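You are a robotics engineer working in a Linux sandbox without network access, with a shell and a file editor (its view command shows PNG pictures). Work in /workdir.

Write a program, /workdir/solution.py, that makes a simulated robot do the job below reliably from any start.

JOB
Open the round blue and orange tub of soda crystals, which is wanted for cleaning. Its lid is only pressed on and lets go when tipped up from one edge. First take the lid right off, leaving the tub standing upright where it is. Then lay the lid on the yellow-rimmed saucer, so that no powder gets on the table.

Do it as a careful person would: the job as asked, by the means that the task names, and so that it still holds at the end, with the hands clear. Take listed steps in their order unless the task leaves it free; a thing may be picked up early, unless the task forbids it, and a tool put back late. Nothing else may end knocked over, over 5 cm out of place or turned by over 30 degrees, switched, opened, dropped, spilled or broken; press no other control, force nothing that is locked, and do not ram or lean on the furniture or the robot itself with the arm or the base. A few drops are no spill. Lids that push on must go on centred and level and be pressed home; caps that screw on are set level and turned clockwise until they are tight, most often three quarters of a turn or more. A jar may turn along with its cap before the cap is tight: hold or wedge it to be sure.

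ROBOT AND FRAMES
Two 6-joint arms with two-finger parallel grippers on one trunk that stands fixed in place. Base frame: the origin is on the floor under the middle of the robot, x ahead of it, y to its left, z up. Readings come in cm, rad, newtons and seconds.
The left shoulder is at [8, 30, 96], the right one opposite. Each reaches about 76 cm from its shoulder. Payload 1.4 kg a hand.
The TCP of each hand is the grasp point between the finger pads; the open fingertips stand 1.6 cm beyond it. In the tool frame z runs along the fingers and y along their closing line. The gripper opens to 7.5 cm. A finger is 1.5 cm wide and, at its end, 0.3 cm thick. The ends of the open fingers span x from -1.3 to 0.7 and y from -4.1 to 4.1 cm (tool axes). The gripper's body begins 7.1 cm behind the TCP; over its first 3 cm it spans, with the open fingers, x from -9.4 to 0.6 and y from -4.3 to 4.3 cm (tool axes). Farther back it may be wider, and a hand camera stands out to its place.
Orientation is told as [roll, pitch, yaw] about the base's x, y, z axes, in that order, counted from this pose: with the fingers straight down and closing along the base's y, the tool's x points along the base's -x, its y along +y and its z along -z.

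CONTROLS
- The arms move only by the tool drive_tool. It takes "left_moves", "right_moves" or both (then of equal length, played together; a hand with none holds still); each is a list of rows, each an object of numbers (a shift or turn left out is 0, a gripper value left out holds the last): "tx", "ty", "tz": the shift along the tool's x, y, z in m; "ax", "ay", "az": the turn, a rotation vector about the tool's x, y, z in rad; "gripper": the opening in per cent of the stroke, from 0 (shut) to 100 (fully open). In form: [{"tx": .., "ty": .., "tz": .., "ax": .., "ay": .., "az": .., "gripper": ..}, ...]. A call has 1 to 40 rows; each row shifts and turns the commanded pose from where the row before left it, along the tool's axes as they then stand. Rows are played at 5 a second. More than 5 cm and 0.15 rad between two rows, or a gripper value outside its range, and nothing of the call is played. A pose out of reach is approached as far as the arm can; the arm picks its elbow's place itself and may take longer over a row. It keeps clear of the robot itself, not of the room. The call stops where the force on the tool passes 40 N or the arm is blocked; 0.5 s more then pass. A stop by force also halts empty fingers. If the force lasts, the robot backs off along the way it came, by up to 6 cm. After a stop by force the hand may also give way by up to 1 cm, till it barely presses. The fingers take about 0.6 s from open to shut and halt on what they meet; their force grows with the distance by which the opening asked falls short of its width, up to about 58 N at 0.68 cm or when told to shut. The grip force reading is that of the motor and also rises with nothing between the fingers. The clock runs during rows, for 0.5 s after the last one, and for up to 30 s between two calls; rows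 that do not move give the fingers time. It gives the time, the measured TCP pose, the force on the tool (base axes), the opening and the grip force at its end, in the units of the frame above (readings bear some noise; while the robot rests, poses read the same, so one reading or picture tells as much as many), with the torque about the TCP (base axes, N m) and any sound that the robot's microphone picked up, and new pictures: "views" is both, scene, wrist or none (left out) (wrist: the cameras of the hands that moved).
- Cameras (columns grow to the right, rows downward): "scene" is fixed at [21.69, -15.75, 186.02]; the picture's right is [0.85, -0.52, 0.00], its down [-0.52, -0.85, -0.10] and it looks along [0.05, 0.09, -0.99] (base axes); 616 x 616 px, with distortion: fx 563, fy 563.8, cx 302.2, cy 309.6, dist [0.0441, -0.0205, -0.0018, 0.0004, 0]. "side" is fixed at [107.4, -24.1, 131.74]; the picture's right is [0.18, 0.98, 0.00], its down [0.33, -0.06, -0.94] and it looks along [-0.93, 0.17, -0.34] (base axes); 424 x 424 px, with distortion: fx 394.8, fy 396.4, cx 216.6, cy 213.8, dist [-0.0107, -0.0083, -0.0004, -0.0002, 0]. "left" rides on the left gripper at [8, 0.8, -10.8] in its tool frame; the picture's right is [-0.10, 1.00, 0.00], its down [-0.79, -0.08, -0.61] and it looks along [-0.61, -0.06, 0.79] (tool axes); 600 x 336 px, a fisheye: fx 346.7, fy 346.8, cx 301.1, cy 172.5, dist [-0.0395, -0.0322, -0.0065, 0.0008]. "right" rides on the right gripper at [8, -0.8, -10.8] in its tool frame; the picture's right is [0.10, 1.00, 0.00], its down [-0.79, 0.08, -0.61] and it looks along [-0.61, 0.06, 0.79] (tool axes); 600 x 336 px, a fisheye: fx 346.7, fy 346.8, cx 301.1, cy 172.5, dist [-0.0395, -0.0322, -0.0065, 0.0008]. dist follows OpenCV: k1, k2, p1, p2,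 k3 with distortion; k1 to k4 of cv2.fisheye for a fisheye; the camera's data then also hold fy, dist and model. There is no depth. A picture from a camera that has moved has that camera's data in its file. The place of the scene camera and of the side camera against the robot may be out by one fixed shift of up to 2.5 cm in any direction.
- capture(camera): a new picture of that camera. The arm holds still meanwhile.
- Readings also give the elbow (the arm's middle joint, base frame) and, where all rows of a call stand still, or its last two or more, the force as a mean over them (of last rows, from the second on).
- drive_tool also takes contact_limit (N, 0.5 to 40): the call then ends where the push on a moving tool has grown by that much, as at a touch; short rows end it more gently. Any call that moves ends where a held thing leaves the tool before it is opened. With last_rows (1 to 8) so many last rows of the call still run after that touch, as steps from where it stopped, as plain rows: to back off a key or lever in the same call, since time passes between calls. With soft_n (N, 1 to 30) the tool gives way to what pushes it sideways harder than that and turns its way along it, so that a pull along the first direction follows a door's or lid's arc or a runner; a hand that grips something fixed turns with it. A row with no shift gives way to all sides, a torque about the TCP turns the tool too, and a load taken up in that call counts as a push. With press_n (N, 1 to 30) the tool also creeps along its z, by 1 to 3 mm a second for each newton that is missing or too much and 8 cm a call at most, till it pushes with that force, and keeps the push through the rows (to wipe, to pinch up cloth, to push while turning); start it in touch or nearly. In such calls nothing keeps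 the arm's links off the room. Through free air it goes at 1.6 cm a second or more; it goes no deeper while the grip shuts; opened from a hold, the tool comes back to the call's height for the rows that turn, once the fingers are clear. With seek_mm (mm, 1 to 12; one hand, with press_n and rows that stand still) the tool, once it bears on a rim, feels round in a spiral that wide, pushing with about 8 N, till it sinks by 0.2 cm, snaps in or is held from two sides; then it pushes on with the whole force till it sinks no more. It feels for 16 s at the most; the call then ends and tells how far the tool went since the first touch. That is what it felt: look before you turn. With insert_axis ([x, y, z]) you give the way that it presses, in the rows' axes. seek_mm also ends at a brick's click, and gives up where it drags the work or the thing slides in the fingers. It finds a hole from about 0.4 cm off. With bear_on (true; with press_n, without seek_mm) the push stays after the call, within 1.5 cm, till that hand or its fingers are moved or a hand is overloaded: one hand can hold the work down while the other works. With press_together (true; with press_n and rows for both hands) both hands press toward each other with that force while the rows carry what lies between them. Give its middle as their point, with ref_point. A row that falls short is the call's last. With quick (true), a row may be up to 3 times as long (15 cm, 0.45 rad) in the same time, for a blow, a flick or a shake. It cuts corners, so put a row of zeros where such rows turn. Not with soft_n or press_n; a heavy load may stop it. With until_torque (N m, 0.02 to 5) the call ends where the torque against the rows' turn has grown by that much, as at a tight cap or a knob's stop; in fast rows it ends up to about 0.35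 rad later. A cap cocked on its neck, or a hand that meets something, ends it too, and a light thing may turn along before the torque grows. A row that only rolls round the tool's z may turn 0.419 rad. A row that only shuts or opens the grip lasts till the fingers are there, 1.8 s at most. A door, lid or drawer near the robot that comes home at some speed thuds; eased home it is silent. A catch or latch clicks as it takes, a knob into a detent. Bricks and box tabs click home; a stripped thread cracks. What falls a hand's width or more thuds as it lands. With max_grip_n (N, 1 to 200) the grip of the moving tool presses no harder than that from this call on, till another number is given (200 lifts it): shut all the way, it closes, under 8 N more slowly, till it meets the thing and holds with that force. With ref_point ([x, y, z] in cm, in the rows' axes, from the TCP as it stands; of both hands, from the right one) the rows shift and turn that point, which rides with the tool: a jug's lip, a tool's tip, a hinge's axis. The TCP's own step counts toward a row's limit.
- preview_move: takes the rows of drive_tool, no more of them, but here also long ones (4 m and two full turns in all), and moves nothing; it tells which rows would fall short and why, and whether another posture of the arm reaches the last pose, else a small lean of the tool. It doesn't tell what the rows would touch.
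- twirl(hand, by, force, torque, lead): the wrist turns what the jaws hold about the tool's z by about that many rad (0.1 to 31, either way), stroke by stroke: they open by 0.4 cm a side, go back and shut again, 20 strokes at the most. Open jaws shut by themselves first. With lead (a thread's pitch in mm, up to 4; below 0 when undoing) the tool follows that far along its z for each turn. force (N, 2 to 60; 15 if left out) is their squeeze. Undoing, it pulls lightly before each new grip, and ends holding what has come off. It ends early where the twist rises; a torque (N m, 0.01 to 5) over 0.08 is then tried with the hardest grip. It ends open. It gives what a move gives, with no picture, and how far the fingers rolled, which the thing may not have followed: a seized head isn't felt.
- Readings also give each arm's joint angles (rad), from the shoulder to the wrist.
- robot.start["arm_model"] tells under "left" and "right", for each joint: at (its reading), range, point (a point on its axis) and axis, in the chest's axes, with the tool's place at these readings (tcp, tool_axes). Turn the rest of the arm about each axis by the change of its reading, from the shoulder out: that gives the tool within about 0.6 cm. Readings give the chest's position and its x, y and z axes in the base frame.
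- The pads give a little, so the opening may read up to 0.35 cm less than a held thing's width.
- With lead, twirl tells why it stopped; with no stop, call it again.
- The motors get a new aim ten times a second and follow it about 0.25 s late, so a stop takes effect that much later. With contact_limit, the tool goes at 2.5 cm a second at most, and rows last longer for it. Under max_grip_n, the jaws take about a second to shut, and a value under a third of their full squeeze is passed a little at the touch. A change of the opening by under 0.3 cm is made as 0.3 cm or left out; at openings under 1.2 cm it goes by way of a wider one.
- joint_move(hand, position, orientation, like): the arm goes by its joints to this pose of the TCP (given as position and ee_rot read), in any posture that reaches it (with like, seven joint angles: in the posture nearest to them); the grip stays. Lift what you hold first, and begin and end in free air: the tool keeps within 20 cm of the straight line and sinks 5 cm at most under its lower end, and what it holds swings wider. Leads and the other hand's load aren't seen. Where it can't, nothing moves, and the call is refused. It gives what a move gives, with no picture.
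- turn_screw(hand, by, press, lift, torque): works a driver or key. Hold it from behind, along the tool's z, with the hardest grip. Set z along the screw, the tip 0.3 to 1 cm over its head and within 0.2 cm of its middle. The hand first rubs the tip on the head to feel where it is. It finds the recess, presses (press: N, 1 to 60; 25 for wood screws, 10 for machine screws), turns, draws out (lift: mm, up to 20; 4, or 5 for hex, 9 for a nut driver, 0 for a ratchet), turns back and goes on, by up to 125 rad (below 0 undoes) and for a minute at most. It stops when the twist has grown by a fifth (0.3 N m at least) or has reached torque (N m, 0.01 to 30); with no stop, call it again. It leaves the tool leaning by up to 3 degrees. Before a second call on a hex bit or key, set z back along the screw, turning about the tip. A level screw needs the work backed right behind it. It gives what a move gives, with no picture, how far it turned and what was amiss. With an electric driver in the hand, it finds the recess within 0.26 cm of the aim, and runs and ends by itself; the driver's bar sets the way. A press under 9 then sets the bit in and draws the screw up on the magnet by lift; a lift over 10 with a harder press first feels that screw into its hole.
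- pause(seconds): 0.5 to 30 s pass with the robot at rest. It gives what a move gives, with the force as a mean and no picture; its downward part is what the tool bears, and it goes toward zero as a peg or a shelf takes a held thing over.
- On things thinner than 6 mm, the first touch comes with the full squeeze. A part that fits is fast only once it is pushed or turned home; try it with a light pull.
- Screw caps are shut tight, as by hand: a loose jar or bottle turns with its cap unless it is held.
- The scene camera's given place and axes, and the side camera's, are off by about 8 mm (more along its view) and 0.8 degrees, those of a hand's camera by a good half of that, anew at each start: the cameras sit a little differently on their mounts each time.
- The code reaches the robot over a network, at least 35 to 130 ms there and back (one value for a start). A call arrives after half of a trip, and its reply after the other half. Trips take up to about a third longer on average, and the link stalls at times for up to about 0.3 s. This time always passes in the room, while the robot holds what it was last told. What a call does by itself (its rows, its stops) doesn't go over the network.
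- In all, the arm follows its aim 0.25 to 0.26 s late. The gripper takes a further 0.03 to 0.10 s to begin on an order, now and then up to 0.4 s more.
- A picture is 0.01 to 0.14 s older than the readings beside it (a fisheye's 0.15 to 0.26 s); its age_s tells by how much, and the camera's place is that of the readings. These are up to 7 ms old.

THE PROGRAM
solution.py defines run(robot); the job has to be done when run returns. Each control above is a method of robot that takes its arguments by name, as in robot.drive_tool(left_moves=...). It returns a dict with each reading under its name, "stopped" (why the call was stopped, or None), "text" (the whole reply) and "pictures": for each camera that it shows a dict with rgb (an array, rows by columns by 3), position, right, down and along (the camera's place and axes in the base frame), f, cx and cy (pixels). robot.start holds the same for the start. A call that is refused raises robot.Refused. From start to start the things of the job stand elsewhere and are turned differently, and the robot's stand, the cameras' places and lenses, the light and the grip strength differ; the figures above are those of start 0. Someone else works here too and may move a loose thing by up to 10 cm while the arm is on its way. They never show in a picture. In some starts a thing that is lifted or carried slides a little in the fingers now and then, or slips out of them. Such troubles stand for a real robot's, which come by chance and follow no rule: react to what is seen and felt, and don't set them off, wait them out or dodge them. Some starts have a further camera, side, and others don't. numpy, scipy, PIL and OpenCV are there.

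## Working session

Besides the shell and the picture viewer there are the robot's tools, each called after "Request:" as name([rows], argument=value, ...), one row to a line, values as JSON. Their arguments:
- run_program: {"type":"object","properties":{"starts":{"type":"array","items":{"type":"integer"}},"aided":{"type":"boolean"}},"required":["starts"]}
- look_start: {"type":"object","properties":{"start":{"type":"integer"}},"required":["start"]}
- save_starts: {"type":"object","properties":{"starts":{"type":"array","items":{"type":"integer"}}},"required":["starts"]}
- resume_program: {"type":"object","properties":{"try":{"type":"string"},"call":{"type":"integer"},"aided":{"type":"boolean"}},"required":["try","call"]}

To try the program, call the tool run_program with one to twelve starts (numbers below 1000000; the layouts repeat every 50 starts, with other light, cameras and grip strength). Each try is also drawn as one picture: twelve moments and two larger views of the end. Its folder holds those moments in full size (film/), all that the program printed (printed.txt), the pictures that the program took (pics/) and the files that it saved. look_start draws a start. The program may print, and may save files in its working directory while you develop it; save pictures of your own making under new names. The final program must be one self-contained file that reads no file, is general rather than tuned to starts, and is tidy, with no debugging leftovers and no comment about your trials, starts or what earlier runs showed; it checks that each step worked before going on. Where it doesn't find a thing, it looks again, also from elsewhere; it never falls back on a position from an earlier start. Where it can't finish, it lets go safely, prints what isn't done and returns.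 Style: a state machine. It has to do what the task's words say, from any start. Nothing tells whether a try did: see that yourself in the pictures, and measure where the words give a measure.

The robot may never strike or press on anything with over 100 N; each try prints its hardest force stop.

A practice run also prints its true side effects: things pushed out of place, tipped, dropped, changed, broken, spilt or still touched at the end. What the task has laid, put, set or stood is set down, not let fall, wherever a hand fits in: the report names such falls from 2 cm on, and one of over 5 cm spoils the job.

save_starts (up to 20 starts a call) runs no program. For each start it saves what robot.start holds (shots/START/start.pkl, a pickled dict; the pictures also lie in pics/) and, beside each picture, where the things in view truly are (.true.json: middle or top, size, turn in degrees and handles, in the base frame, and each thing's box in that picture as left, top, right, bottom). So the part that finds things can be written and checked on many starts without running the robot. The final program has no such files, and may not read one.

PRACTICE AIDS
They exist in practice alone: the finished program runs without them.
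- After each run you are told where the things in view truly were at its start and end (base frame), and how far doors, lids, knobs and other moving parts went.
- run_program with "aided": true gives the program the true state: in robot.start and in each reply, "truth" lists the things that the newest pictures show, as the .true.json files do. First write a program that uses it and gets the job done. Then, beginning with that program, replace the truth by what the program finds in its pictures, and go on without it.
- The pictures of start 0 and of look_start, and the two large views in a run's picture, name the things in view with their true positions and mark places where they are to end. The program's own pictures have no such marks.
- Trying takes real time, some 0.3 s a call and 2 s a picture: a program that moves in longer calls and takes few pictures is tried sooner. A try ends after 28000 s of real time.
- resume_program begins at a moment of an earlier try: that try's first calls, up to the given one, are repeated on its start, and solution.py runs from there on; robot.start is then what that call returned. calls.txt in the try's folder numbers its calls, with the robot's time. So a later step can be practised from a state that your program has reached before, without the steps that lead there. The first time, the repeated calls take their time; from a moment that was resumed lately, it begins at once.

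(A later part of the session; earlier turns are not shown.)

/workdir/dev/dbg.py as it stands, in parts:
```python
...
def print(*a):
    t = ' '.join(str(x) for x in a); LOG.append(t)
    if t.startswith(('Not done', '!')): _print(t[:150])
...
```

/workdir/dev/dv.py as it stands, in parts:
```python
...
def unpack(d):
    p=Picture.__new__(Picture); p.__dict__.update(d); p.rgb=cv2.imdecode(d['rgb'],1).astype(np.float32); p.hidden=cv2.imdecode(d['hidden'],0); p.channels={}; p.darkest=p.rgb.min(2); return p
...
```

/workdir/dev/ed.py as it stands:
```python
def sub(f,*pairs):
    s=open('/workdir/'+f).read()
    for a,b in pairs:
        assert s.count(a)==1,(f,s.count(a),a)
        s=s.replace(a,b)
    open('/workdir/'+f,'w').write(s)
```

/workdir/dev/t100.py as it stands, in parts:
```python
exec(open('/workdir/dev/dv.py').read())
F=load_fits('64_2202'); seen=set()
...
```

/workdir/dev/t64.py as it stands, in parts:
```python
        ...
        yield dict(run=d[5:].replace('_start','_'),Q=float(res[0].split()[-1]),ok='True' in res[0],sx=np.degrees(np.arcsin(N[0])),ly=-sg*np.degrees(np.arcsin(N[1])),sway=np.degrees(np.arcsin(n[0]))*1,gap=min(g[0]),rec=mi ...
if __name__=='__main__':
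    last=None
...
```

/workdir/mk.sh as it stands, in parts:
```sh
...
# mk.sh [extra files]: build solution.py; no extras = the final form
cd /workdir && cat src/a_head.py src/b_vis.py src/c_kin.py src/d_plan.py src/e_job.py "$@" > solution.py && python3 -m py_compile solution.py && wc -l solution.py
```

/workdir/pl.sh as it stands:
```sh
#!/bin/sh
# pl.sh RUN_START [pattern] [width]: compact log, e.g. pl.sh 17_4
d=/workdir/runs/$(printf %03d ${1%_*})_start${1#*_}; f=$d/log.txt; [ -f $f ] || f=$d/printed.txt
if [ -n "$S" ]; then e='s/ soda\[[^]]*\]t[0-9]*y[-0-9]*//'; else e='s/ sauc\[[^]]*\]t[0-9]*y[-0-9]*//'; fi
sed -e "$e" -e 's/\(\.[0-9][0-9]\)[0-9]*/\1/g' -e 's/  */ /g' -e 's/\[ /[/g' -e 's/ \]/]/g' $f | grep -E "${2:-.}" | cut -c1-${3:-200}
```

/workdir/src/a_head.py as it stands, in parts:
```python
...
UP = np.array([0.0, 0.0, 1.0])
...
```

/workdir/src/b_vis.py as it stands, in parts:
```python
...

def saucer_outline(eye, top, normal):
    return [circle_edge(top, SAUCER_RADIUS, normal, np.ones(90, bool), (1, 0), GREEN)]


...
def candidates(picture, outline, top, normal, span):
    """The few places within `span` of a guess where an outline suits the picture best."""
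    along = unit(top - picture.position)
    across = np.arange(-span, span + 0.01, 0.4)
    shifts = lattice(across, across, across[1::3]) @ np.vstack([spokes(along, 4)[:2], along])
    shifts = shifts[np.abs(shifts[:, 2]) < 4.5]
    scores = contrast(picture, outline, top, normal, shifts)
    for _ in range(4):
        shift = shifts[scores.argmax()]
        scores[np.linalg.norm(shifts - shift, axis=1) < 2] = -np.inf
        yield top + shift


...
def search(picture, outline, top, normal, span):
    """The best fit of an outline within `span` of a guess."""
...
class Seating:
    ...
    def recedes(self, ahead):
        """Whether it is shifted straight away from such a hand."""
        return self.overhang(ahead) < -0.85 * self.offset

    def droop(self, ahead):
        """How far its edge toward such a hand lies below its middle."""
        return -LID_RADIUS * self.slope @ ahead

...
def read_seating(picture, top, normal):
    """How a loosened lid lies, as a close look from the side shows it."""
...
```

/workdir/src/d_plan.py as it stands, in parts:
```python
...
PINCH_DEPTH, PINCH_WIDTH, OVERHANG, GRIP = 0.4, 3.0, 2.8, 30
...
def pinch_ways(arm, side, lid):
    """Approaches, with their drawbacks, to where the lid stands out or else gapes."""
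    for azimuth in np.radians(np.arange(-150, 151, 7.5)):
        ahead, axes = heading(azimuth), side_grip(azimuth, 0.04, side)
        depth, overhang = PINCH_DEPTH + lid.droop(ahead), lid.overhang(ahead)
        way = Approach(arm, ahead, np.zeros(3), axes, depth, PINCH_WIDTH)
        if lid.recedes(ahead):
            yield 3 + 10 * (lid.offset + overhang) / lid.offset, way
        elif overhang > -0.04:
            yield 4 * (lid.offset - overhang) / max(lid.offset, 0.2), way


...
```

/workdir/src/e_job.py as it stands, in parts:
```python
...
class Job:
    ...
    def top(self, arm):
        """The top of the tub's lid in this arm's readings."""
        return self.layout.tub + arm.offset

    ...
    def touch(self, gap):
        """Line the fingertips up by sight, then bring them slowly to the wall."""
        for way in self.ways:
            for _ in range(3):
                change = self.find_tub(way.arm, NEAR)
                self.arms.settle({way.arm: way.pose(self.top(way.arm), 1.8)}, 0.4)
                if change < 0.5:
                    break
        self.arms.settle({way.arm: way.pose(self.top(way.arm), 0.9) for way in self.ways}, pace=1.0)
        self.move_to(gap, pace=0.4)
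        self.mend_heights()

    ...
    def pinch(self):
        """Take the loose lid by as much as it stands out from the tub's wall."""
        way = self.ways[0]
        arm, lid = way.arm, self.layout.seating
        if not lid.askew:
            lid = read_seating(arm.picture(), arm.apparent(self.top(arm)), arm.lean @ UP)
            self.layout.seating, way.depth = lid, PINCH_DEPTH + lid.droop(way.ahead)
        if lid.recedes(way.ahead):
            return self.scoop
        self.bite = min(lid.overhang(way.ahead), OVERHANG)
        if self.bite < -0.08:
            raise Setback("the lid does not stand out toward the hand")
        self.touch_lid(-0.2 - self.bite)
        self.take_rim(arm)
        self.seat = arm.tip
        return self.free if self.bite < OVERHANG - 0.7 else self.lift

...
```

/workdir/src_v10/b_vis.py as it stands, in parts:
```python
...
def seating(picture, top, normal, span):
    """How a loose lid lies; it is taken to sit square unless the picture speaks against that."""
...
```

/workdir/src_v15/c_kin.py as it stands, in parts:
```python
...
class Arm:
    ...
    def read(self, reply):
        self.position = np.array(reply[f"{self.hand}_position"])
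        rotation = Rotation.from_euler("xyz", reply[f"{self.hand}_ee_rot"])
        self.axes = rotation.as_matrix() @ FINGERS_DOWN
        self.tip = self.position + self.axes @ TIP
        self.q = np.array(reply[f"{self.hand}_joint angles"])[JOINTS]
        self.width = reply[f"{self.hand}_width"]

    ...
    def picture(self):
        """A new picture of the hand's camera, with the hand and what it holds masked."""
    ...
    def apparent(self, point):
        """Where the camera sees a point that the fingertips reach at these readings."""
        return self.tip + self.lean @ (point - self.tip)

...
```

```bash
cd /workdir && nproc && cat > dev/t102.py <<'E'
exec(open('/workdir/dev/dv.py').read())
from multiprocessing import Pool
import re
src=open('/workdir/src/b_vis.py').read()
def make(lim):
    g=dict(globals()); exec(src.replace("np.abs(shifts[:, 2]) < 4.5","np.abs(shifts[:, 2]) < %s"%lim),g); return g
G={l:make(l) for l in (4.5,7.0,99)}
def job(path):
    rng=np.random.default_rng(abs(hash(path))%2**32)
    try: F=pickle.load(open(path,'rb'))
    except Exception: return []
    out=[]; by={}
    for f in F: by.setdefault(f['n'],[]).append(f)
    ns=[n for n,fs in by.items() if fs[0]['outline']=='outline' and not np.any(fs[0]['seat'][0])][:2]
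    ns+= [n for n,fs in by.items() if fs[0]['outline']=='saucer_outline'][:1]
    for n in ns:
        f=max(by[n],key=lambda f:f['fit'][2]*f['fit'][3])
        if f['fit'][3]<0.7: continue
        p=unpack(f['pic']); true=f['fit'][0]
        for kind,dz in (('usual',rng.normal(0.7,1.5)),('high',rng.uniform(4.5,7)),('low',-rng.uniform(3,5))):
            guess=true-np.r_[rng.normal(0,1.5,2),dz]; row=[path[14:-9],n,f['outline'],kind]
            for l,g in G.items():
                o=g['saucer_outline'] if f['outline'][0]=='s' else g['Seating']().outline
                t=time.time(); fit=g['search'](p,o,guess,f['normal'],8.0)
                ok=np.linalg.norm(fit.top-true)<0.6; acc=fit.found>30 and fit.share>0.65
                row.append(('ok' if ok and acc else 'WRONG' if acc else 'none',time.time()-t))
            out.append(row)
    return out
if __name__=='__main__':
    paths=sorted(glob.glob('/workdir/runs/05[4-9]*/fits.pkl')+glob.glob('/workdir/runs/06*/fits.pkl'))
    with Pool(os.cpu_count()) as P: R=sum(P.map(job,paths,1),[])
    from collections import Counter
    for o in ('outline','saucer_outline'):
        for kind in ('usual','high','low'):
            rows=[r for r in R if r[2]==o and r[3]==kind]
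            print(o,kind,[(l,dict(Counter(r[4+i][0] for r in rows)),round(np.mean([r[4+i][1] for r in rows]),2)) for i,l in enumerate(G)])
    for r in R:
        if r[5][0]!='ok' and r[3]=='usual' or 'WRONG' in (r[5][0],r[6][0]): print(r[:4],[x[0] for x in r[4:]])
E
OMP_NUM_THREADS=1 OPENBLAS_NUM_THREADS=1 timeout 570 python3 dev/t102.py
```

```text
2
```

```bash
cd /workdir && ls runs/05[4-9]*/fits.pkl runs/06*/fits.pkl | wc -l; (OMP_NUM_THREADS=1 OPENBLAS_NUM_THREADS=1 timeout 3000 python3 dev/t102.py > v/t102.txt 2>&1; echo done >> v/t102.txt); cat v/t102.txt
```

```text
77
Still running in the background as job /tmp/bash_jobs.1000/7c38ccbb0a2f (pid 19244).
```

```bash
cd /workdir && cat > dev/t103.py <<'E'
import re,glob,numpy as np,sys
np.set_printoptions(precision=2,suppress=True,linewidth=170)
for f in sorted(sum((glob.glob(f'/workdir/runs/{a}*/log.txt') for a in sys.argv[1:]),[])):
    L=open(f).read().split('\n')
    for i,l in enumerate(L):
        if l=='scoop':
            seat=[x for x in L[max(i-60,0):i] if 'seating' in x or 'PLAN' in x][-1].strip()[-60:]
            print(f[14:-8],seat); t0=None; o=''
            for x in L[i+1:]:
                if re.match(r'[a-z!]',x): o+=' -> '+x; break
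                m=re.search(r'\| [lr] \[([^\]]*)\].* w([\d.]+).*soda\[([^\]]*)\].* lid\[([^\]]*)\]t(\d+)',x)
                if m:
                    tub,lid=(np.array(m[k].split(','),float) for k in (3,4)); t0=tub if t0 is None else t0
                    o+=f" [{np.linalg.norm((tub-t0)[:2]):.1f} s{np.linalg.norm((lid-tub)[:2]):.1f} t{m[5]}{' w'+m[2] if float(m[2])<2 else ''}]"
            print('    ',o)
E
python3 dev/t103.py 063 064; cat v/t102.txt
```

```text
063_start2071 seating [1.05 0.   0.38] [6.36 0.   0.  ]
      [0.0 s0.5 t5] [0.0 s0.5 t5] [0.0 s0.5 t5] [0.0 s0.5 t5] [0.0 s0.5 t5] [0.0 s0.6 t6] [0.0 s2.4 t8] [0.0 s2.4 t8] [0.3 s2.5 t9] [0.3 s2.7 t11 w0.86] -> draw
063_start2110  -60 dip 2 s-1.00 off[-1.92  2.03  0.49] [ 0.48 -1.69  0.38]
      [0.0 s1.2 t7] [0.0 s1.2 t7] [0.4 s1.1 t7] [0.4 s1.1 t7] [0.4 s1.1 t7] [0.4 s1.1 t7] [0.4 s1.8 t7] [0.4 s1.9 t7] [0.5 s2.0 t7] [0.5 s2.1 t10 w0.88] -> draw
063_start2137 seating [-0.   -1.05  0.38] [-0.   -6.36 -0.  ]
      [0.0 s1.0 t6] [0.0 s1.0 t6] [0.0 s1.0 t6] [0.0 s2.3 t7] [0.0 s2.4 t8] [0.4 s2.4 t8] [0.4 s2.6 t9 w0.88] -> draw
063_start2165 0 hd 30 dip 2 s-1.00 off[-0.36 -1.41  0.81] [2.41 2.17 0.38]
      [0.0 s2.8 t8] [0.0 s2.8 t8] [0.0 s2.8 t8] [0.0 s2.8 t8] [0.0 s2.8 t8] [0.0 s2.8 t8] [0.0 s2.8 t11] [0.0 s2.7 t8] [0.7 s2.9 t10] [0.8 s3.0 t10 w0.86] -> draw
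064_start2233 seating [0.1  0.17 0.38] [1.83 3.16 0.  ]
      [0.0 s0.4 t5] [0.0 s0.4 t5] [0.0 s0.4 t5] [1.8 s0.6 t3] [1.9 s0.6 t5] [3.6 s0.6 t5] [3.9 s0.6 t2 w0.00] -> ! scoop: the fingers missed the lid's rim
064_start2253 seating [1.05 0.   0.38] [6.36 0.   0.  ]
      [0.0 s0.6 t5] [0.0 s0.6 t5] [1.3 s0.6 t4] [1.4 s0.6 t5] [3.0 s0.5 t4] [3.0 s0.7 t6 w0.86] -> draw
064_start2271 seating [ 0.52 -0.3   0.38] [ 4.99 -2.88  0.  ]
      [0.0 s0.4 t5] [0.0 s0.4 t5] [0.0 s0.4 t5] [0.0 s2.5 t8] [0.0 s2.6 t8] [0.2 s2.7 t8] [0.2 s2.9 t8 w0.93] -> draw
064_start2289 seating [ 0.52 -0.3   0.38] [ 4.99 -2.88  0.  ]
      [0.0 s0.5 t5] [0.0 s0.5 t5] [0.0 s0.5 t5] [0.0 s0.5 t5] [0.3 s0.5 t5] [2.9 s0.6 t1] [3.1 s0.5 t5] [4.4 s0.6 t5] [4.9 s0.1 t2 w0.99] -> draw
064_start2306 seating [1.05 0.   0.38] [6.36 0.   0.  ]
      [0.0 s0.9 t6] [0.0 s0.9 t6] [0.0 s2.2 t7] [0.0 s2.2 t8] [0.0 s3.1 t8] [0.0 s3.2 t12 w0.84] -> draw
064_start2346  hd 0 dip 2 s1.00 off[-1.73 -0.18  2.99] [ 1.44 -0.24  0.38]
      [0.0 s1.3 t6] [0.0 s1.3 t6] [0.0 s1.8 t7] [0.0 s2.0 t7] [0.3 s1.8 t7] [0.3 s2.0 t10 w0.88] -> draw
064_start2354  -75 dip 2 s-1.00 off[ 1.11 -0.96  0.52] [ 0.24 -3.07  0.38]
      [0.0 s2.7 t8] [0.1 s2.6 t8] -> ! scoop: the tub and its lid are not where they were
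064_start2354 -105 dip 2 s-1.00 off[ 1.01 -1.32 -0.15] [ 0.24 -3.3   0.38]
      [0.0 s2.7 t8] [0.0 s2.7 t8] -> ! scoop: the tub and its lid are not where they were
064_start2354  -90 dip 2 s-1.00 off[ 1.05 -0.6   0.78] [ 0.24 -3.54  0.38]
      [0.0 s2.8 t8] [0.0 s2.8 t8] [0.0 s2.8 t8] [0.0 s2.8 t8] [0.2 s2.8 t8] [0.2 s2.8 t8] [0.2 s2.8 t8] [0.2 s2.8 t8] [0.2 s2.8 t8] [0.4 s2.9 t8] [0.5 s2.9 t10 w0.90] -> draw
064_start2396  hd 0 dip 2 s1.00 off[-1.66  0.49  2.66] [ 2.89 -0.48  0.38]
      [0.0 s2.7 t8] [0.0 s2.7 t8] -> ! scoop: the tub and its lid are not where they were
064_start2396 hd 15 dip 2 s1.00 off[-1.79  0.61  2.65] [ 3.13 -0.48  0.38]
      [0.0 s2.7 t8] -> ! scoop: the tub and its lid are not where they were
064_start2396 d -30 dip 2 s1.00 off[-1.79  0.15  2.39] [ 3.13 -0.48  0.38]
      [0.0 s2.6 t8] [0.0 s2.6 t8] [0.0 s2.6 t8] [0.0 s2.6 t8] [0.0 s2.6 t8] [0.0 s3.0 t9] [0.0 s3.1 t9] [0.3 s3.4 t11] [0.3 s3.7 t10 w0.90] -> draw
```

```bash
cd /workdir && for s in 2354 2396; do ./pl.sh 64_$s . 150 | sed -n '/^scoop/,/^[a-z!]/p' | grep -E 'cap|fit|locate|^!' | cut -c1-110 | head -32; done; ./pl.sh 64_2306 . 170 | sed -n '/^scoop/,/^survey/p' | grep -vE 'fit|locate'; cat v/t102.txt
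```

```text
 #70 cap left soda[36.4,-20.6,94.0]t0y154 lid[36.5,-23.2,99.6]t8y151
 fit tub [36.82 -23.67 101.27] d[-0.47 -0.11 0.25] n[0.44 1.81] 53 0.98
 locate [36.82 -23.67 101.03]
 #73 cap left soda[36.4,-20.8,94.0]t0y154 lid[36.5,-23.4,99.6]t8y152
 fit tub [36.6 -24.1 101.29] d[-0.2 -0.36 0.05] n[0.36 2.05] 17 1.00
 fit tub [36.69 -24.17 101.27] d[0.08 0.11 -0.12] n[0.27 2.07] 17 1.00
 fit tub [34.89 -22.73 101.79] d[-0.02 -0.14 -0.02] n[0.58 3.18] 15 1.00
 fit tub [38.27 -23.56 99.32] d[-0.73 0. 0.59] n[1.18 8.45] 29 0.49
 locate None
! scoop: the tub and its lid are not where they were
 #85 cap left soda[36.4,-20.8,94.0]t0y154 lid[36.5,-23.4,99.6]t8y152
 fit tub [36.33 -24.44 100.85] d[-0.6 -0.26 0.51] n[-0.74 1.34] 52 0.95
 locate [36.33 -24.45 100.7]
 #88 cap left soda[36.4,-20.9,94.0]t0y153 lid[36.4,-23.6,99.6]t8y151
 fit tub [36.28 -24.51 100.74] d[-0.08 -0.01 -0.1] n[-0.74 1.34] 0 0.00
 fit tub [36.9 -24.41 98.8] d[0.47 -0.04 0.72] n[-1.99 7.68] 27 0.53
 fit tub [36.5 -25.89 100.34] d[-0.04 0.1 -0.41] n[-0.83 0.67] 16 1.00
 fit tub [35.67 -23.1 101.21] d[0.6 -0.5 -0.28] n[-0.74 1.34] 0 0.00
 locate None
! scoop: the tub and its lid are not where they were
 #100 cap left soda[36.5,-21.0,94.0]t0y153 lid[36.4,-23.8,99.6]t8y151
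 fit tub [36.32 -24.52 101.02] d[-0.52 -0.02 0.25] n[-0.3 1.43] 54 0.98
 locate [36.31 -24.51 100.82]
 #104 cap left soda[36.5,-21.5,94.0]t0y153 lid[36.4,-24.3,99.5]t8y151
 fit tub [36.1 -24.83 101.11] d[-0.22 -0.27 0.1] n[-0.7 2.51] 18 1.00
 fit tub [36.92 -25.93 100.86] d[0.11 0.05 -0.06] n[-1.19 2.38] 20 1.00
 fit tub [35.52 -24.04 101.32] d[-0.1 -0.12 -0.08] n[-0.56 2.83] 17 1.00
 fit tub [36.79 -23.27 100.] d[-0.77 -0.42 0.68] n[-0.59 11.24] 38 0.72
 locate [36.76 -22.59 98.84]
 #106 cap left soda[36.5,-21.5,94.0]t0y153 lid[36.4,-24.3,99.5]t8y151
 fit tub [36.77 -22.82 100.29] d[0. 0. 0.] n[-0.59 11.17] 0 0.00
 fit tub [36.4 -24.73 100.94] d[0.07 -0.19 -1.02] n[-0.69 1.16] 52 0.98
 #69 cap right soda[64.0,-12.1,94.0]t0y129 lid[66.6,-12.7,99.6]t8y129
 fit tub [65.63 -12.75 101.86] d[-0.42 0.21 0.32] n[-2.3 -3.7] 58 0.94
 locate [65.64 -12.74 101.54]
 #71 cap right soda[64.2,-12.1,94.0]t0y129 lid[66.8,-12.7,99.6]t8y129
 fit tub [66.75 -13.04 102.] d[1.03 -0.42 0.16] n[-3.99 -3.59] 63 0.86
 locate [66.62 -13.16 101.45]
 #73 cap right soda[64.2,-12.1,94.0]t0y129 lid[66.8,-12.7,99.6]t8y129
 fit tub [66.73 -13.03 101.93] d[-0.01 0.01 -0.04] n[-3.98 -3.23] 21 1.00
 fit tub [66.94 -13.21 101.84] d[-0.05 0.04 -0.19] n[-3.78 -3.2] 21 1.00
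 fit tub [65.16 -11.8 102.46] d[0.06 -0.2 0.12] n[-4.83 -3.8] 18 1.00
 fit tub [65.36 -13.29 102.08] d[0.12 0.99 0.18] n[-2.95 -2.81] 17 0.81
 locate None
! scoop: the tub and its lid are not where they were
 #85 cap right soda[64.2,-12.1,94.0]t0y129 lid[66.8,-12.7,99.6]t8y129
 fit tub [65.75 -12.79 101.85] d[-0.42 -0.03 0.02] n[-2.29 -2.73] 57 0.90
 locate [65.76 -12.78 101.45]
 #87 cap right soda[64.2,-12.1,94.0]t0y129 lid[66.8,-12.7,99.6]t8y129
 fit tub [66.51 -12.68 102.07] d[0.68 0.02 0.25] n[-3.97 -3.13] 55 0.80
 fit tub [66.18 -12.57 102.26] d[-0.07 -0.13 0.01] n[-5.15 -2.68] 24 0.96
 fit tub [64.06 -11.68 102.85] d[0.05 -0.36 0.24] n[-5.92 -3.72] 19 0.90
 fit tub [65.92 -13.56 101.99] d[0. 0.86 0.08] n[-2.5 -2.15] 22 0.73
 locate [66.4 -12.77 101.43]
 #88 cap right soda[64.2,-12.1,94.0]t0y129 lid[66.8,-12.7,99.6]t8y129
 fit tub [66.45 -12.68 102.04] d[-0.06 -0. -0.02] n[-3.48 -2.93] 23 1.00
 fit tub [67.41 -13.09 101.72] d[-0.58 -0.11 -0.24] n[-2.55 -2.81] 25 1.00
 fit tub [65.67 -12.35 102.29] d[-0.01 -0.09 0.01] n[-4.18 -3.18] 21 1.00
 fit tub [66.54 -13.12 101.9] d[-0.01 1.28 0.15] n[-2.64 -2.77] 21 0.78
 locate None
! scoop: the tub and its lid are not where they were
 #100 cap right soda[64.3,-12.1,94.0]t0y129 lid[66.8,-12.7,99.6]t8y129
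 fit tub [66.09 -12.57 101.27] d[-0.27 0.82 0.08] n[-3.78 -4.69] 59 0.98
 locate [66.02 -12.66 101.09]
scoop
 #65 cap right soda[66.7,12.5,94.0]t0y78 lid[67.6,12.5,99.6]t6y84
 #66 t112 | r [61.71 11.06 101.11] e[0.12 -0.25 0.34] w3.02 F[-1 -1 0] m0.60 soda[66.7,12.5,94.0]t0y78 lid[67.6,12.5,99.6]t6y84
 #67 cap right soda[66.7,12.5,94.0]t0y78 lid[67.6,12.5,99.6]t6y84
 #68 t115 | r [62.46 11.31 101.64] e[-0.26 0.1 0.58] w3.02 F[-6 -5 -1] m0.51 soda[66.7,12.5,94.0]t0y78 lid[67.6,12.5,99.6]t6y84
 #69 t116 | r [64.24 11.77 101.59] e[-0.29 0.08 0.73] w3.02 F[-7 -6 -2] m0.27 soda[66.7,12.5,94.0]t0y78 lid[68.9,12.5,99.6]t7y82
 #70 t118 | r [64.04 11.84 100.82] e[0.23 0.05 0.12] w3.02 F[7 8 2] m0.34 soda[66.7,12.5,94.0]t0y78 lid[68.9,12.5,99.6]t8y82
 #71 t120 | r [65.68 12.34 100.81] e[-0.3 0.18 1.4] w3.02 F[-7 -6 -1] m0.10 soda[66.7,12.5,94.0]t0y78 lid[69.8,12.8,99.5]t8y82
 #72 t122 | r [65.83 12.22 100.39] e[-0.15 0.07 0.99] w0.84 F[-6 -6 0] m0.10 soda[66.7,12.5,94.0]t0y78 lid[69.9,12.7,99.7]t12y84
draw
 #73 t123 | r [65.86 12.28 101.08] e[0.21 0.1 -1.29] w0.84 F[3 2 -1] m0.27 soda[66.7,12.5,94.0]t0y78 lid[70.1,12.6,101.1]t3y84
 #74 t125 | r [67.09 12.47 101.59] e[-0.15 0.07 0.26] w0.84 F[-7 -6 0] m0.10 soda[66.7,12.5,94.0]t0y78 lid[71.2,12.9,101.7]t2y84
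 #75 t127 | r [66.97 12.57 101.85] e[-0.27 0.17 0.51] w2.64 F[-1 -1 0] m0.11 soda[66.7,12.5,94.0]t0y78 lid[75.3,12.5,94.0]t62y91
 #76 t128 | r [63.7 11.65 100.92] e[0.38 -0.01 -1.43] w2.64 F[4 4 -2] m0.49 soda[66.7,12.5,94.0]t0y78 lid[75.2,12.5,94.0]t62y91
 #77 t130 | r [63.63 11.58 101.13] e[0.3 -0.07 -1.23] w0.00 F[0 2 -1] m0.49 soda[66.7,12.5,94.0]t0y78 lid[75.2,12.5,94.0]t62y91
 INJECT drop
! draw: injected slip
recover
 #78 t132 | r [63.63 11.58 101.12] e[0.3 -0.07 -1.24] w2.99 F[1 1 -2] m0.50 soda[66.7,12.5,94.0]t0y78 lid[75.2,12.5,94.0]t62y91
 #79 t134 | r [63.66 11.52 100.97] e[-0.03 -0.03 1.84] w2.99 F[2 1 2] m0.49 soda[66.7,12.5,94.0]t0y78 lid[75.3,12.5,94.0]t62y91
 #80 t135 | r [63.6 11.62 100.91] e[0.05 -0.06 2.64] w2.99 F[-3 -4 3] m0.49 soda[66.7,12.5,94.0]t0y78 lid[75.3,12.5,94.0]t62y91
 #81 t136 | r [63.62 11.59 100.92] e[-0.07 0.08 2.64] w2.99 F[-4 -4 2] m0.49 soda[66.7,12.5,94.0]t0y78 lid[75.3,12.5,94.0]t62y91
 #82 t137 | r [63.6 11.62 100.91] e[-0.02 0.02 2.92] w2.99 F[-4 -4 4] m0.49 soda[66.7,12.5,94.0]t0y78 lid[75.3,12.5,94.0]t62y91
 #83 t139 | r [58.14 10.09 99.43] e[0.31 -0.01 -0.97] w2.99 F[5 5 -2] m0.50 soda[66.6,12.5,94.0]t0y78 lid[75.2,12.6,94.0]t62y91
survey
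```

```bash
cd /workdir && cat v/t102.txt
```

```text
outline usual [(4.5, {'ok': 150, 'WRONG': 1}, np.float64(0.84)), (7.0, {'ok': 150, 'WRONG': 1}, np.float64(1.05)), (99, {'ok': 150, 'WRONG': 1}, np.float64(1.19))]
outline high [(4.5, {'ok': 138, 'none': 11, 'WRONG': 2}, np.float64(1.14)), (7.0, {'ok': 150, 'WRONG': 1}, np.float64(1.06)), (99, {'ok': 150, 'WRONG': 1}, np.float64(1.2))]
outline low [(4.5, {'ok': 150, 'WRONG': 1}, np.float64(0.75)), (7.0, {'ok': 150, 'WRONG': 1}, np.float64(0.98)), (99, {'ok': 150, 'WRONG': 1}, np.float64(1.1))]
saucer_outline usual [(4.5, {'ok': 71}, np.float64(0.13)), (7.0, {'ok': 71}, np.float64(0.17)), (99, {'ok': 71}, np.float64(0.19))]
saucer_outline high [(4.5, {'ok': 63, 'none': 1, 'WRONG': 7}, np.float64(0.18)), (7.0, {'ok': 71}, np.float64(0.16)), (99, {'ok': 71}, np.float64(0.18))]
saucer_outline low [(4.5, {'ok': 71}, np.float64(0.14)), (7.0, {'ok': 71}, np.float64(0.17)), (99, {'ok': 71}, np.float64(0.2))]
['059_start96', 6, 'outline', 'usual'] ['WRONG', 'WRONG', 'WRONG']
['059_start96', 6, 'outline', 'high'] ['none', 'WRONG', 'WRONG']
['059_start96', 6, 'outline', 'low'] ['WRONG', 'WRONG', 'WRONG']
done
```

```bash
cd /workdir && ./pl.sh 59_96 . 170 | head -30
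```

```text
soda[63.2,-12.0,94.0]t0y133 lid[63.2,-12.0,99.2]t0y133
survey
 #1 t4 | l [33.36 29.96 107.05] e[-0.44 0.09 0.03] w7.50 F[-2 0 -1] m0.17 | r [28.09 -46.23 106.74] e[-0.33 0.17 -0.29] w7.50 F[-1 2 -3] m0.19 soda[63.2,-12.0,94.0]t0y133
 #4 cap scene soda[63.2,-12.0,94.0]t0y133 lid[63.2,-12.0,99.2]t0y133
 discs [(array([40., 17.]), 6.75, 1.48, 10), (array([65.8, -10.8]), 6.0, 1.46, 38)]
sight_tub
 PLAN [65.04 -10.67 96.56] [41.4 18.87 87.36] left in -95 hd -65 dip -6 s-0.99 off[0. 0. 0.] | right in 65 hd 65 dip 36 s0.00 off[0. 0. 0.] [np.float64(0.4), np.float64(0
 #5 t13 | l [58.82 -1.8 106.2] e[0.03 0.19 0.14] w7.50 F[-1 1 0] m0.31 | r [56.53 -19.4 104.23] e[-0.49 -0.2 0.18] w7.50 F[-7 -1 -4] m0.36 soda[63.2,-12.0,94.0]t0y133 lid
 #6 cap left soda[63.2,-12.0,94.0]t0y133 lid[63.2,-12.0,99.2]t0y133
 fit tub [65.28 -15.74 100.45] d[-2.68 1.87 0.73] n[-0.14 -2.67] 81 0.55
 fit tub [62.76 -13.02 101.47] d[-0.69 0.83 0.44] n[-2.28 -0.08] 102 0.79
 fit tub [68.08 -18.05 99.56] d[-1.77 1.07 0.13] n[0.51 -5.59] 95 0.51
 fit tub [63.38 -13.84 100.95] d[-2.45 2.58 0.84] n[-0.62 -3.1] 96 0.71
 locate [62.57 -13.02 101.33]
 #7 cap right soda[63.2,-12.0,94.0]t0y133 lid[63.2,-12.0,99.2]t0y133
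 fit tub [63.84 -11.34 100.75] d[-0.07 0.09 0.14] n[-1.89 -1.45] 276 0.87
 locate [63.72 -11.44 100.31]
 PLAN [65.04 -10.67 96.56] [41.4 18.87 87.36] left in -100 hd -70 dip -6 s-0.99 off[-2.46 -2.35 4.77] | right in 60 hd 60 dip 36 s0.00 off[-1.32 -0.77 3.75] [np.float64(0
 #8 t21 | l [57.21 -3.67 111.18] e[0.09 0.15 0.35] w0.50 F[-6 1 1] m0.31 | r [55.77 -19.84 107.21] e[0.15 0.06 -0.58] w7.50 F[1 0 1] m0.25 soda[63.2,-12.0,94.0]t0y133 lid
 #9 cap left soda[63.2,-12.0,94.0]t0y133 lid[63.2,-12.0,99.2]t0y133
 fit tub [62.61 -12.57 101.58] d[-0.08 0.17 -0.06] n[-3.35 2.03] 344 0.97
 locate [62.03 -12.22 100.98]
 #10 cap right soda[63.2,-12.0,94.0]t0y133 lid[63.2,-12.0,99.2]t0y133
 fit tub [63.99 -11.53 100.87] d[0.3 0.02 -0.06] n[-1.84 -1.26] 272 0.89
 locate [63.78 -11.67 100.43]
 #11 t25 | l [63.83 -4.05 98.73] e[-0.16 -0.09 0.64] w0.50 F[-8 1 2] m0.25 | r [60.23 -17.75 96.5] e[-0.14 -0.03 0.65] w7.50 F[-3 0 1] m0.52 soda[63.2,-12.0,94.0]t0y133 l
clamp
 #12 cap left soda[63.2,-12.0,94.0]t0y133 lid[63.2,-12.0,99.2]t0y133
 fit tub [62.05 -11.97 101.44] d[0.16 0.16 0.28] n[-3.22 1.73] 88 0.85
 locate [62.2 -12.05 101.29]
```

```bash
cd /workdir && cp -r src src_v16 && cat > /tmp/e.py <<'E'
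exec(open('/workdir/dev/ed.py').read())
sub('src/b_vis.py',("    shifts = shifts[np.abs(shifts[:, 2]) < 4.5]\n",""))
sub('src/d_plan.py',("""        if lid.recedes(ahead):
            yield 3 + 10 * (lid.offset + overhang) / lid.offset, way
""","""        if lid.recedes(ahead):  # a lid that has to be shoved on first may take the tub along
            yield (3 if lid.askew else 10) + 10 * (lid.offset + overhang) / lid.offset, way
"""))
sub('src/e_job.py',("""                if change < 0.5:
                    break
""","""                if change < 0.5 or self.layout.seating.askew:  # a lid alone shows badly edge-on
                    break
"""),("""        arm, lid = way.arm, self.layout.seating
        if not lid.askew:
            lid = read_seating(arm.picture(), arm.apparent(self.top(arm)), arm.lean @ UP)
            self.layout.seating, way.depth = lid, PINCH_DEPTH + lid.droop(way.ahead)
        if lid.recedes(way.ahead):
""","""        arm, planned = way.arm, self.layout.seating
        if not planned.askew:
            self.layout.seating = read_seating(arm.picture(), arm.apparent(self.top(arm)),
                                               arm.lean @ UP)
        lid = self.layout.seating
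        way.depth = PINCH_DEPTH + lid.droop(way.ahead)
        if planned.recedes(way.ahead) and lid.recedes(way.ahead):
"""))
E
python3 /tmp/e.py && ./mk.sh dev/dbg.py
```

```text
1625 solution.py
```

Request:
run_program(starts=[2202,3002,3003,3006,3021,3046,3007,3041,3033,3028,3039,3044], aided=true)

```text
start 2202: the program ran to its end; ended at 255 s after 165 calls; force stops 0; side effects: none; picture: runs/065_start2202/film.png
truly, at the start (base frame, cm): soda crystals tub middle [67.5, -23.2, 94.0], turned -27.0 degrees; lid middle [67.5, -23.2, 99.2], turned -27.0 degrees; saucer middle [58.6, -0.1, 89.5], turned 140.0 degrees; round stool seat middle [14.0, -61.0, 64.3], turned to -0.0 degrees (shut -1350.0, open 4050.0)
truly, at the end (base frame, cm): soda crystals tub middle [67.5, -22.8, 94.0], turned -25.0 degrees; lid middle [57.2, 0.2, 90.8], turned -39.0 degrees; saucer middle [58.8, -0.3, 89.5], turned 140.0 degrees
truly, parts that move: round stool seat turns from -1350 (shut) to 4050 (open) degrees: -0 at the start, -0 to -0 on the way, -0 at the end
! pry: stopped in row 1 (left hand): the arm was blocked (hand on s
! line_up: the saucer does not show under the lid
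! carry: the saucer is not where it was
! carry: the saucer is not where it was
Not done: lay the lid on the saucer (the lid shows neither on the saucer nor on the tub).
! E lid off 1.7 z90.8 t7 n165

start 3002: the program ran to its end; ended at 296 s after 190 calls; force stops 0; side effects: none; picture: runs/065_start3002/film.png
truly, at the start (base frame, cm): soda crystals tub middle [67.5, -23.2, 94.0], turned -27.0 degrees; lid middle [67.5, -23.2, 99.2], turned -27.0 degrees; saucer middle [58.6, -0.1, 89.5], turned 140.0 degrees; round stool seat middle [14.0, -61.0, 64.3], turned to -0.0 degrees (shut -1350.0, open 4050.0)
truly, at the end (base frame, cm): soda crystals tub middle [68.4, -22.9, 94.0], turned -33.0 degrees; lid middle [59.4, 0.0, 90.7], turned -38.0 degrees; saucer middle [58.3, 0.0, 89.5], turned 141.0 degrees
truly, parts that move: round stool seat turns from -1350 (shut) to 4050 (open) degrees: -0 at the start, -0 to -0 on the way, -0 at the end
! pry: stopped in row 2 (left hand): the arm was blocked (hand on s
! pry: stopped in row 1 (left hand): the arm was blocked (hand on s
! free: the lid does not come off
! E Q10+ lid off 1.1 z90.7 t6 n190

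start 3003: the program ran to its end; ended at 225 s after 159 calls; force stops 0; side effects: none; picture: runs/065_start3003/film.png
truly, at the start (base frame, cm): soda crystals tub middle [68.9, -20.8, 94.0], turned -126.0 degrees; lid middle [68.9, -20.8, 99.2], turned -126.0 degrees; saucer middle [64.4, -1.7, 89.5], turned -156.0 degrees; round stool seat middle [14.0, -61.0, 64.3], turned to -0.0 degrees (shut -1350.0, open 4050.0)
truly, at the end (base frame, cm): soda crystals tub middle [70.8, -20.6, 94.0], turned -129.0 degrees; lid middle [63.3, -1.2, 90.8], turned -117.0 degrees; saucer middle [64.4, -1.8, 89.5], turned -155.0 degrees
truly, parts that move: round stool seat turns from -1350 (shut) to 4050 (open) degrees: -0 at the start, -0 to -0 on the way, -0 at the end
! pry: stopped in row 1 (left hand): the arm was blocked (hand on s
! E Q6- Q10- lid off 1.3 z90.8 t6 n159

start 3006: the program ran to its end; ended at 126 s after 80 calls; force stops 0; side effects: none; picture: runs/065_start3006/film.png
truly, at the start (base frame, cm): soda crystals tub middle [67.5, 12.7, 94.0], turned 80.0 degrees; lid middle [67.5, 12.7, 99.2], turned 80.0 degrees; saucer middle [67.7, -16.4, 89.5], turned 178.0 degrees; patterned cushion middle [45.0, 51.8, 81.5]; backed stool seat middle [51.6, 45.3, 68.7], turned to -0.0 degrees (shut -1350.0, open 4050.0)
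truly, at the end (base frame, cm): soda crystals tub middle [68.1, 13.3, 94.0], turned 77.0 degrees; lid middle [67.2, -16.9, 90.7], turned 92.0 degrees; saucer middle [68.2, -16.4, 89.5], turned 178.0 degrees; patterned cushion middle [45.0, 51.8, 81.5]
truly, parts that move: backed stool seat turns from -1350 (shut) to 4050 (open) degrees: -0 at the start, -0 to -0 on the way, -0 at the end
! Q12+ lid off 1.1 z90.7 t6 n80

start 3021: the program ran to its end; ended at 269 s after 160 calls; force stops 1, the hardest at 40 N; side effects: none; picture: runs/065_start3021/film.png
truly, at the start (base frame, cm): soda crystals tub middle [72.1, -10.9, 94.0], turned -17.0 degrees; lid middle [72.1, -10.9, 99.2], turned -17.0 degrees; saucer middle [54.4, -0.5, 89.5], turned -26.0 degrees; ramekin middle [80.0, -40.4, 90.9], turned -90.0 degrees; round stool seat middle [24.0, -61.0, 64.3], turned to -0.0 degrees (shut -1350.0, open 4050.0)
truly, at the end (base frame, cm): soda crystals tub middle [71.8, -10.4, 94.0], turned -21.0 degrees; lid middle [62.6, 5.4, 90.8], turned 16.0 degrees; saucer middle [61.0, 5.2, 89.5], turned -36.0 degrees
truly, parts that move: round stool seat turns from -1350 (shut) to 4050 (open) degrees: -0 at the start, -0 to -0 on the way, -0 at the end
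! sight_tub: the tub and its lid are not where they were
! sight_tub: the tub and its lid are not where they were
! sight_tub: the tub and its lid are not where they were
! clamp: stopped in row 1 (right hand): the force on the tool passed 
! E Q10+ lid off 1.6 z90.8 t9 n160

start 3046: the program ran to its end; ended at 127 s after 80 calls; force stops 0; side effects: none; picture: runs/065_start3046/film.png
truly, at the start (base frame, cm): soda crystals tub middle [63.2, -12.0, 94.0], turned 133.0 degrees; lid middle [63.2, -12.0, 99.2], turned 133.0 degrees; saucer middle [40.6, 16.3, 89.5], turned -59.0 degrees; monitor power button middle [40.8, -81.6, 103.6], slid to -0.0 (shut 0.0, open 0.2); round stool seat middle [9.0, -56.0, 64.3], turned to -0.0 degrees (shut -1350.0, open 4050.0)
truly, at the end (base frame, cm): soda crystals tub middle [63.9, -12.1, 94.0], turned 129.0 degrees; lid middle [40.2, 15.4, 90.8], turned -139.0 degrees; saucer middle [40.7, 16.8, 89.5], turned -60.0 degrees; monitor power button middle [40.8, -81.6, 103.6], slid to -0.0 (shut 0.0, open 0.2); ramekin middle [65.0, -32.8, 90.9], turned -90.0 degrees
truly, parts that move: monitor power button slides from 0 (shut) to 2 (open) mm: -0 at the start, -0 to -0 on the way, -0 at the end; round stool seat turns from -1350 (shut) to 4050 (open) degrees: -0 at the start, -0 to -0 on the way, -0 at the end
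! Q12+ lid off 1.5 z90.8 t8 n80

start 3007: the program ran to its end; ended at 134 s after 80 calls; force stops 0; side effects: none; picture: runs/065_start3007/film.png
truly, at the start (base frame, cm): soda crystals tub middle [51.2, -11.1, 94.0], turned 83.0 degrees; lid middle [51.2, -11.1, 99.2], turned 83.0 degrees; saucer middle [48.0, 12.2, 89.5], turned -131.0 degrees; ramekin middle [66.3, -42.0, 90.9], turned -90.0 degrees; round stool seat middle [14.0, -56.0, 64.3], turned to -0.0 degrees (shut -1350.0, open 4050.0)
truly, at the end (base frame, cm): soda crystals tub middle [51.6, -11.7, 94.0], turned 81.0 degrees; lid middle [46.5, 11.9, 90.8], turned 169.0 degrees; saucer middle [47.8, 12.1, 89.5], turned -126.0 degrees; ramekin middle [66.3, -42.0, 90.9], turned -90.0 degrees
truly, parts that move: round stool seat turns from -1350 (shut) to 4050 (open) degrees: -0 at the start, -0 to -0 on the way, -0 at the end
! Q12+ lid off 1.3 z90.8 t8 n80

start 3041: the program ran to its end; ended at 128 s after 80 calls; force stops 0; side effects: none; picture: runs/065_start3041/film.png
truly, at the start (base frame, cm): soda crystals tub middle [61.8, -19.0, 94.0], turned -107.0 degrees; lid middle [61.8, -19.0, 99.2], turned -107.0 degrees; saucer middle [63.7, 19.0, 89.5], turned 140.0 degrees; round stool seat middle [34.0, -51.0, 64.3], turned to -0.0 degrees (shut -1350.0, open 4050.0); ramekin middle [79.3, -37.0, 90.9], turned -90.0 degrees
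truly, at the end (base frame, cm): soda crystals tub middle [62.6, -19.9, 94.0], turned -106.0 degrees; lid middle [62.2, 20.9, 90.7], turned -82.0 degrees; saucer middle [63.0, 20.1, 89.5], turned 148.0 degrees
truly, parts that move: round stool seat turns from -1350 (shut) to 4050 (open) degrees: -0 at the start, -0 to -0 on the way, -0 at the end
! Q12+ lid off 1.1 z90.7 t6 n80

start 3033: the program ran to its end; ended at 127 s after 79 calls; force stops 0; side effects: none; picture: runs/065_start3033/film.png
truly, at the start (base frame, cm): soda crystals tub middle [40.3, -11.7, 94.0], turned 162.0 degrees; lid middle [40.3, -11.7, 99.2], turned 162.0 degrees; saucer middle [38.7, 10.9, 89.5], turned 66.0 degrees; ramekin middle [52.1, -42.0, 90.9], turned -90.0 degrees; monitor power button middle [40.8, -81.6, 103.6], slid to -0.0 (shut 0.0, open 0.2); round stool seat middle [9.0, -56.0, 64.3], turned to -0.0 degrees (shut -1350.0, open 4050.0)
truly, at the end (base frame, cm): soda crystals tub middle [41.0, -11.2, 94.0], turned 162.0 degrees; lid middle [38.1, 10.7, 90.8], turned 150.0 degrees; saucer middle [39.3, 11.5, 89.5], turned 67.0 degrees; ramekin middle [52.1, -42.0, 90.9], turned -90.0 degrees; monitor power button middle [40.8, -81.6, 103.6], slid to -0.0 (shut 0.0, open 0.2)
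truly, parts that move: monitor power button slides from 0 (shut) to 2 (open) mm: -0 at the start, -0 to -0 on the way, -0 at the end; round stool seat turns from -1350 (shut) to 4050 (open) degrees: -0 at the start, -0 to -0 on the way, -0 at the end
! Q12+ lid off 1.4 z90.8 t7 n79

start 3028: the program ran to its end; ended at 128 s after 77 calls; force stops 0; side effects: none; picture: runs/065_start3028/film.png
truly, at the start (base frame, cm): soda crystals tub middle [43.9, -15.5, 94.0], turned -158.0 degrees; lid middle [43.9, -15.5, 99.2], turned -158.0 degrees; saucer middle [38.9, 5.6, 89.5], turned 161.0 degrees; monitor power button middle [40.8, -81.6, 103.6], slid to -0.0 (shut 0.0, open 0.2); round stool seat middle [9.0, -56.0, 64.3], turned to -0.0 degrees (shut -1350.0, open 4050.0); ramekin middle [65.0, -47.2, 90.9], turned -90.0 degrees
truly, at the end (base frame, cm): soda crystals tub middle [44.6, -15.2, 94.0], turned -158.0 degrees; lid middle [38.3, 5.3, 90.8], turned -165.0 degrees; saucer middle [39.4, 6.1, 89.5], turned 162.0 degrees; monitor power button middle [40.8, -81.6, 103.6], slid to -0.0 (shut 0.0, open 0.2); ramekin middle [65.0, -47.2, 90.9], turned -90.0 degrees
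truly, parts that move: monitor power button slides from 0 (shut) to 2 (open) mm: -0 at the start, -0 to -0 on the way, -0 at the end; round stool seat turns from -1350 (shut) to 4050 (open) degrees: -0 at the start, -0 to -0 on the way, -0 at the end
! Q12+ lid off 1.4 z90.8 t7 n77

start 3039: the program ran to its end; ended at 137 s after 84 calls; force stops 0; side effects: none; picture: runs/065_start3039/film.png
truly, at the start (base frame, cm): soda crystals tub middle [66.6, -5.6, 94.0], turned -22.0 degrees; lid middle [66.6, -5.6, 99.2], turned -22.0 degrees; saucer middle [42.1, 8.5, 89.5], turned 72.0 degrees; ramekin middle [70.0, -36.7, 90.9], turned -90.0 degrees; round stool seat middle [14.0, -61.0, 64.3], turned to -0.0 degrees (shut -1350.0, open 4050.0)
truly, at the end (base frame, cm): soda crystals tub middle [66.9, -5.9, 94.0], turned -25.0 degrees; lid middle [41.8, 7.4, 90.8], turned 71.0 degrees; saucer middle [42.0, 8.7, 89.5], turned 76.0 degrees; ramekin middle [70.0, -36.7, 90.9], turned -90.0 degrees
truly, parts that move: round stool seat turns from -1350 (shut) to 4050 (open) degrees: -0 at the start, -0 to -0 on the way, -0 at the end
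! Q12+ lid off 1.3 z90.8 t7 n84

start 3044: the program ran to its end; ended at 154 s after 104 calls; force stops 0; side effects: none; picture: runs/065_start3044/film.png
truly, at the start (base frame, cm): soda crystals tub middle [51.2, -18.7, 94.0], turned -117.0 degrees; lid middle [51.2, -18.7, 99.2], turned -117.0 degrees; saucer middle [41.9, 8.8, 89.5], turned -59.0 degrees; monitor power button middle [40.8, -76.6, 103.6], slid to -0.0 (shut 0.0, open 0.2); round stool seat middle [9.0, -51.0, 64.3], turned to -0.0 degrees (shut -1350.0, open 4050.0); ramekin middle [65.0, -41.3, 90.9], turned -90.0 degrees
truly, at the end (base frame, cm): soda crystals tub middle [52.6, -18.5, 94.0], turned -117.0 degrees; lid middle [41.4, 7.7, 90.7], turned -75.0 degrees; saucer middle [42.0, 9.0, 89.5], turned -55.0 degrees; monitor power button middle [40.8, -76.6, 103.6], slid to -0.0 (shut 0.0, open 0.2); ramekin middle [65.0, -41.3, 90.9], turned -90.0 degrees
truly, parts that move: monitor power button slides from 0 (shut) to 2 (open) mm: -0 at the start, -0 to -0 on the way, -0 at the end; round stool seat turns from -1350 (shut) to 4050 (open) degrees: -0 at the start, -0 to -0 on the way, -0 at the end
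! Q12- Q16+ lid off 1.4 z90.7 t7 n104
```

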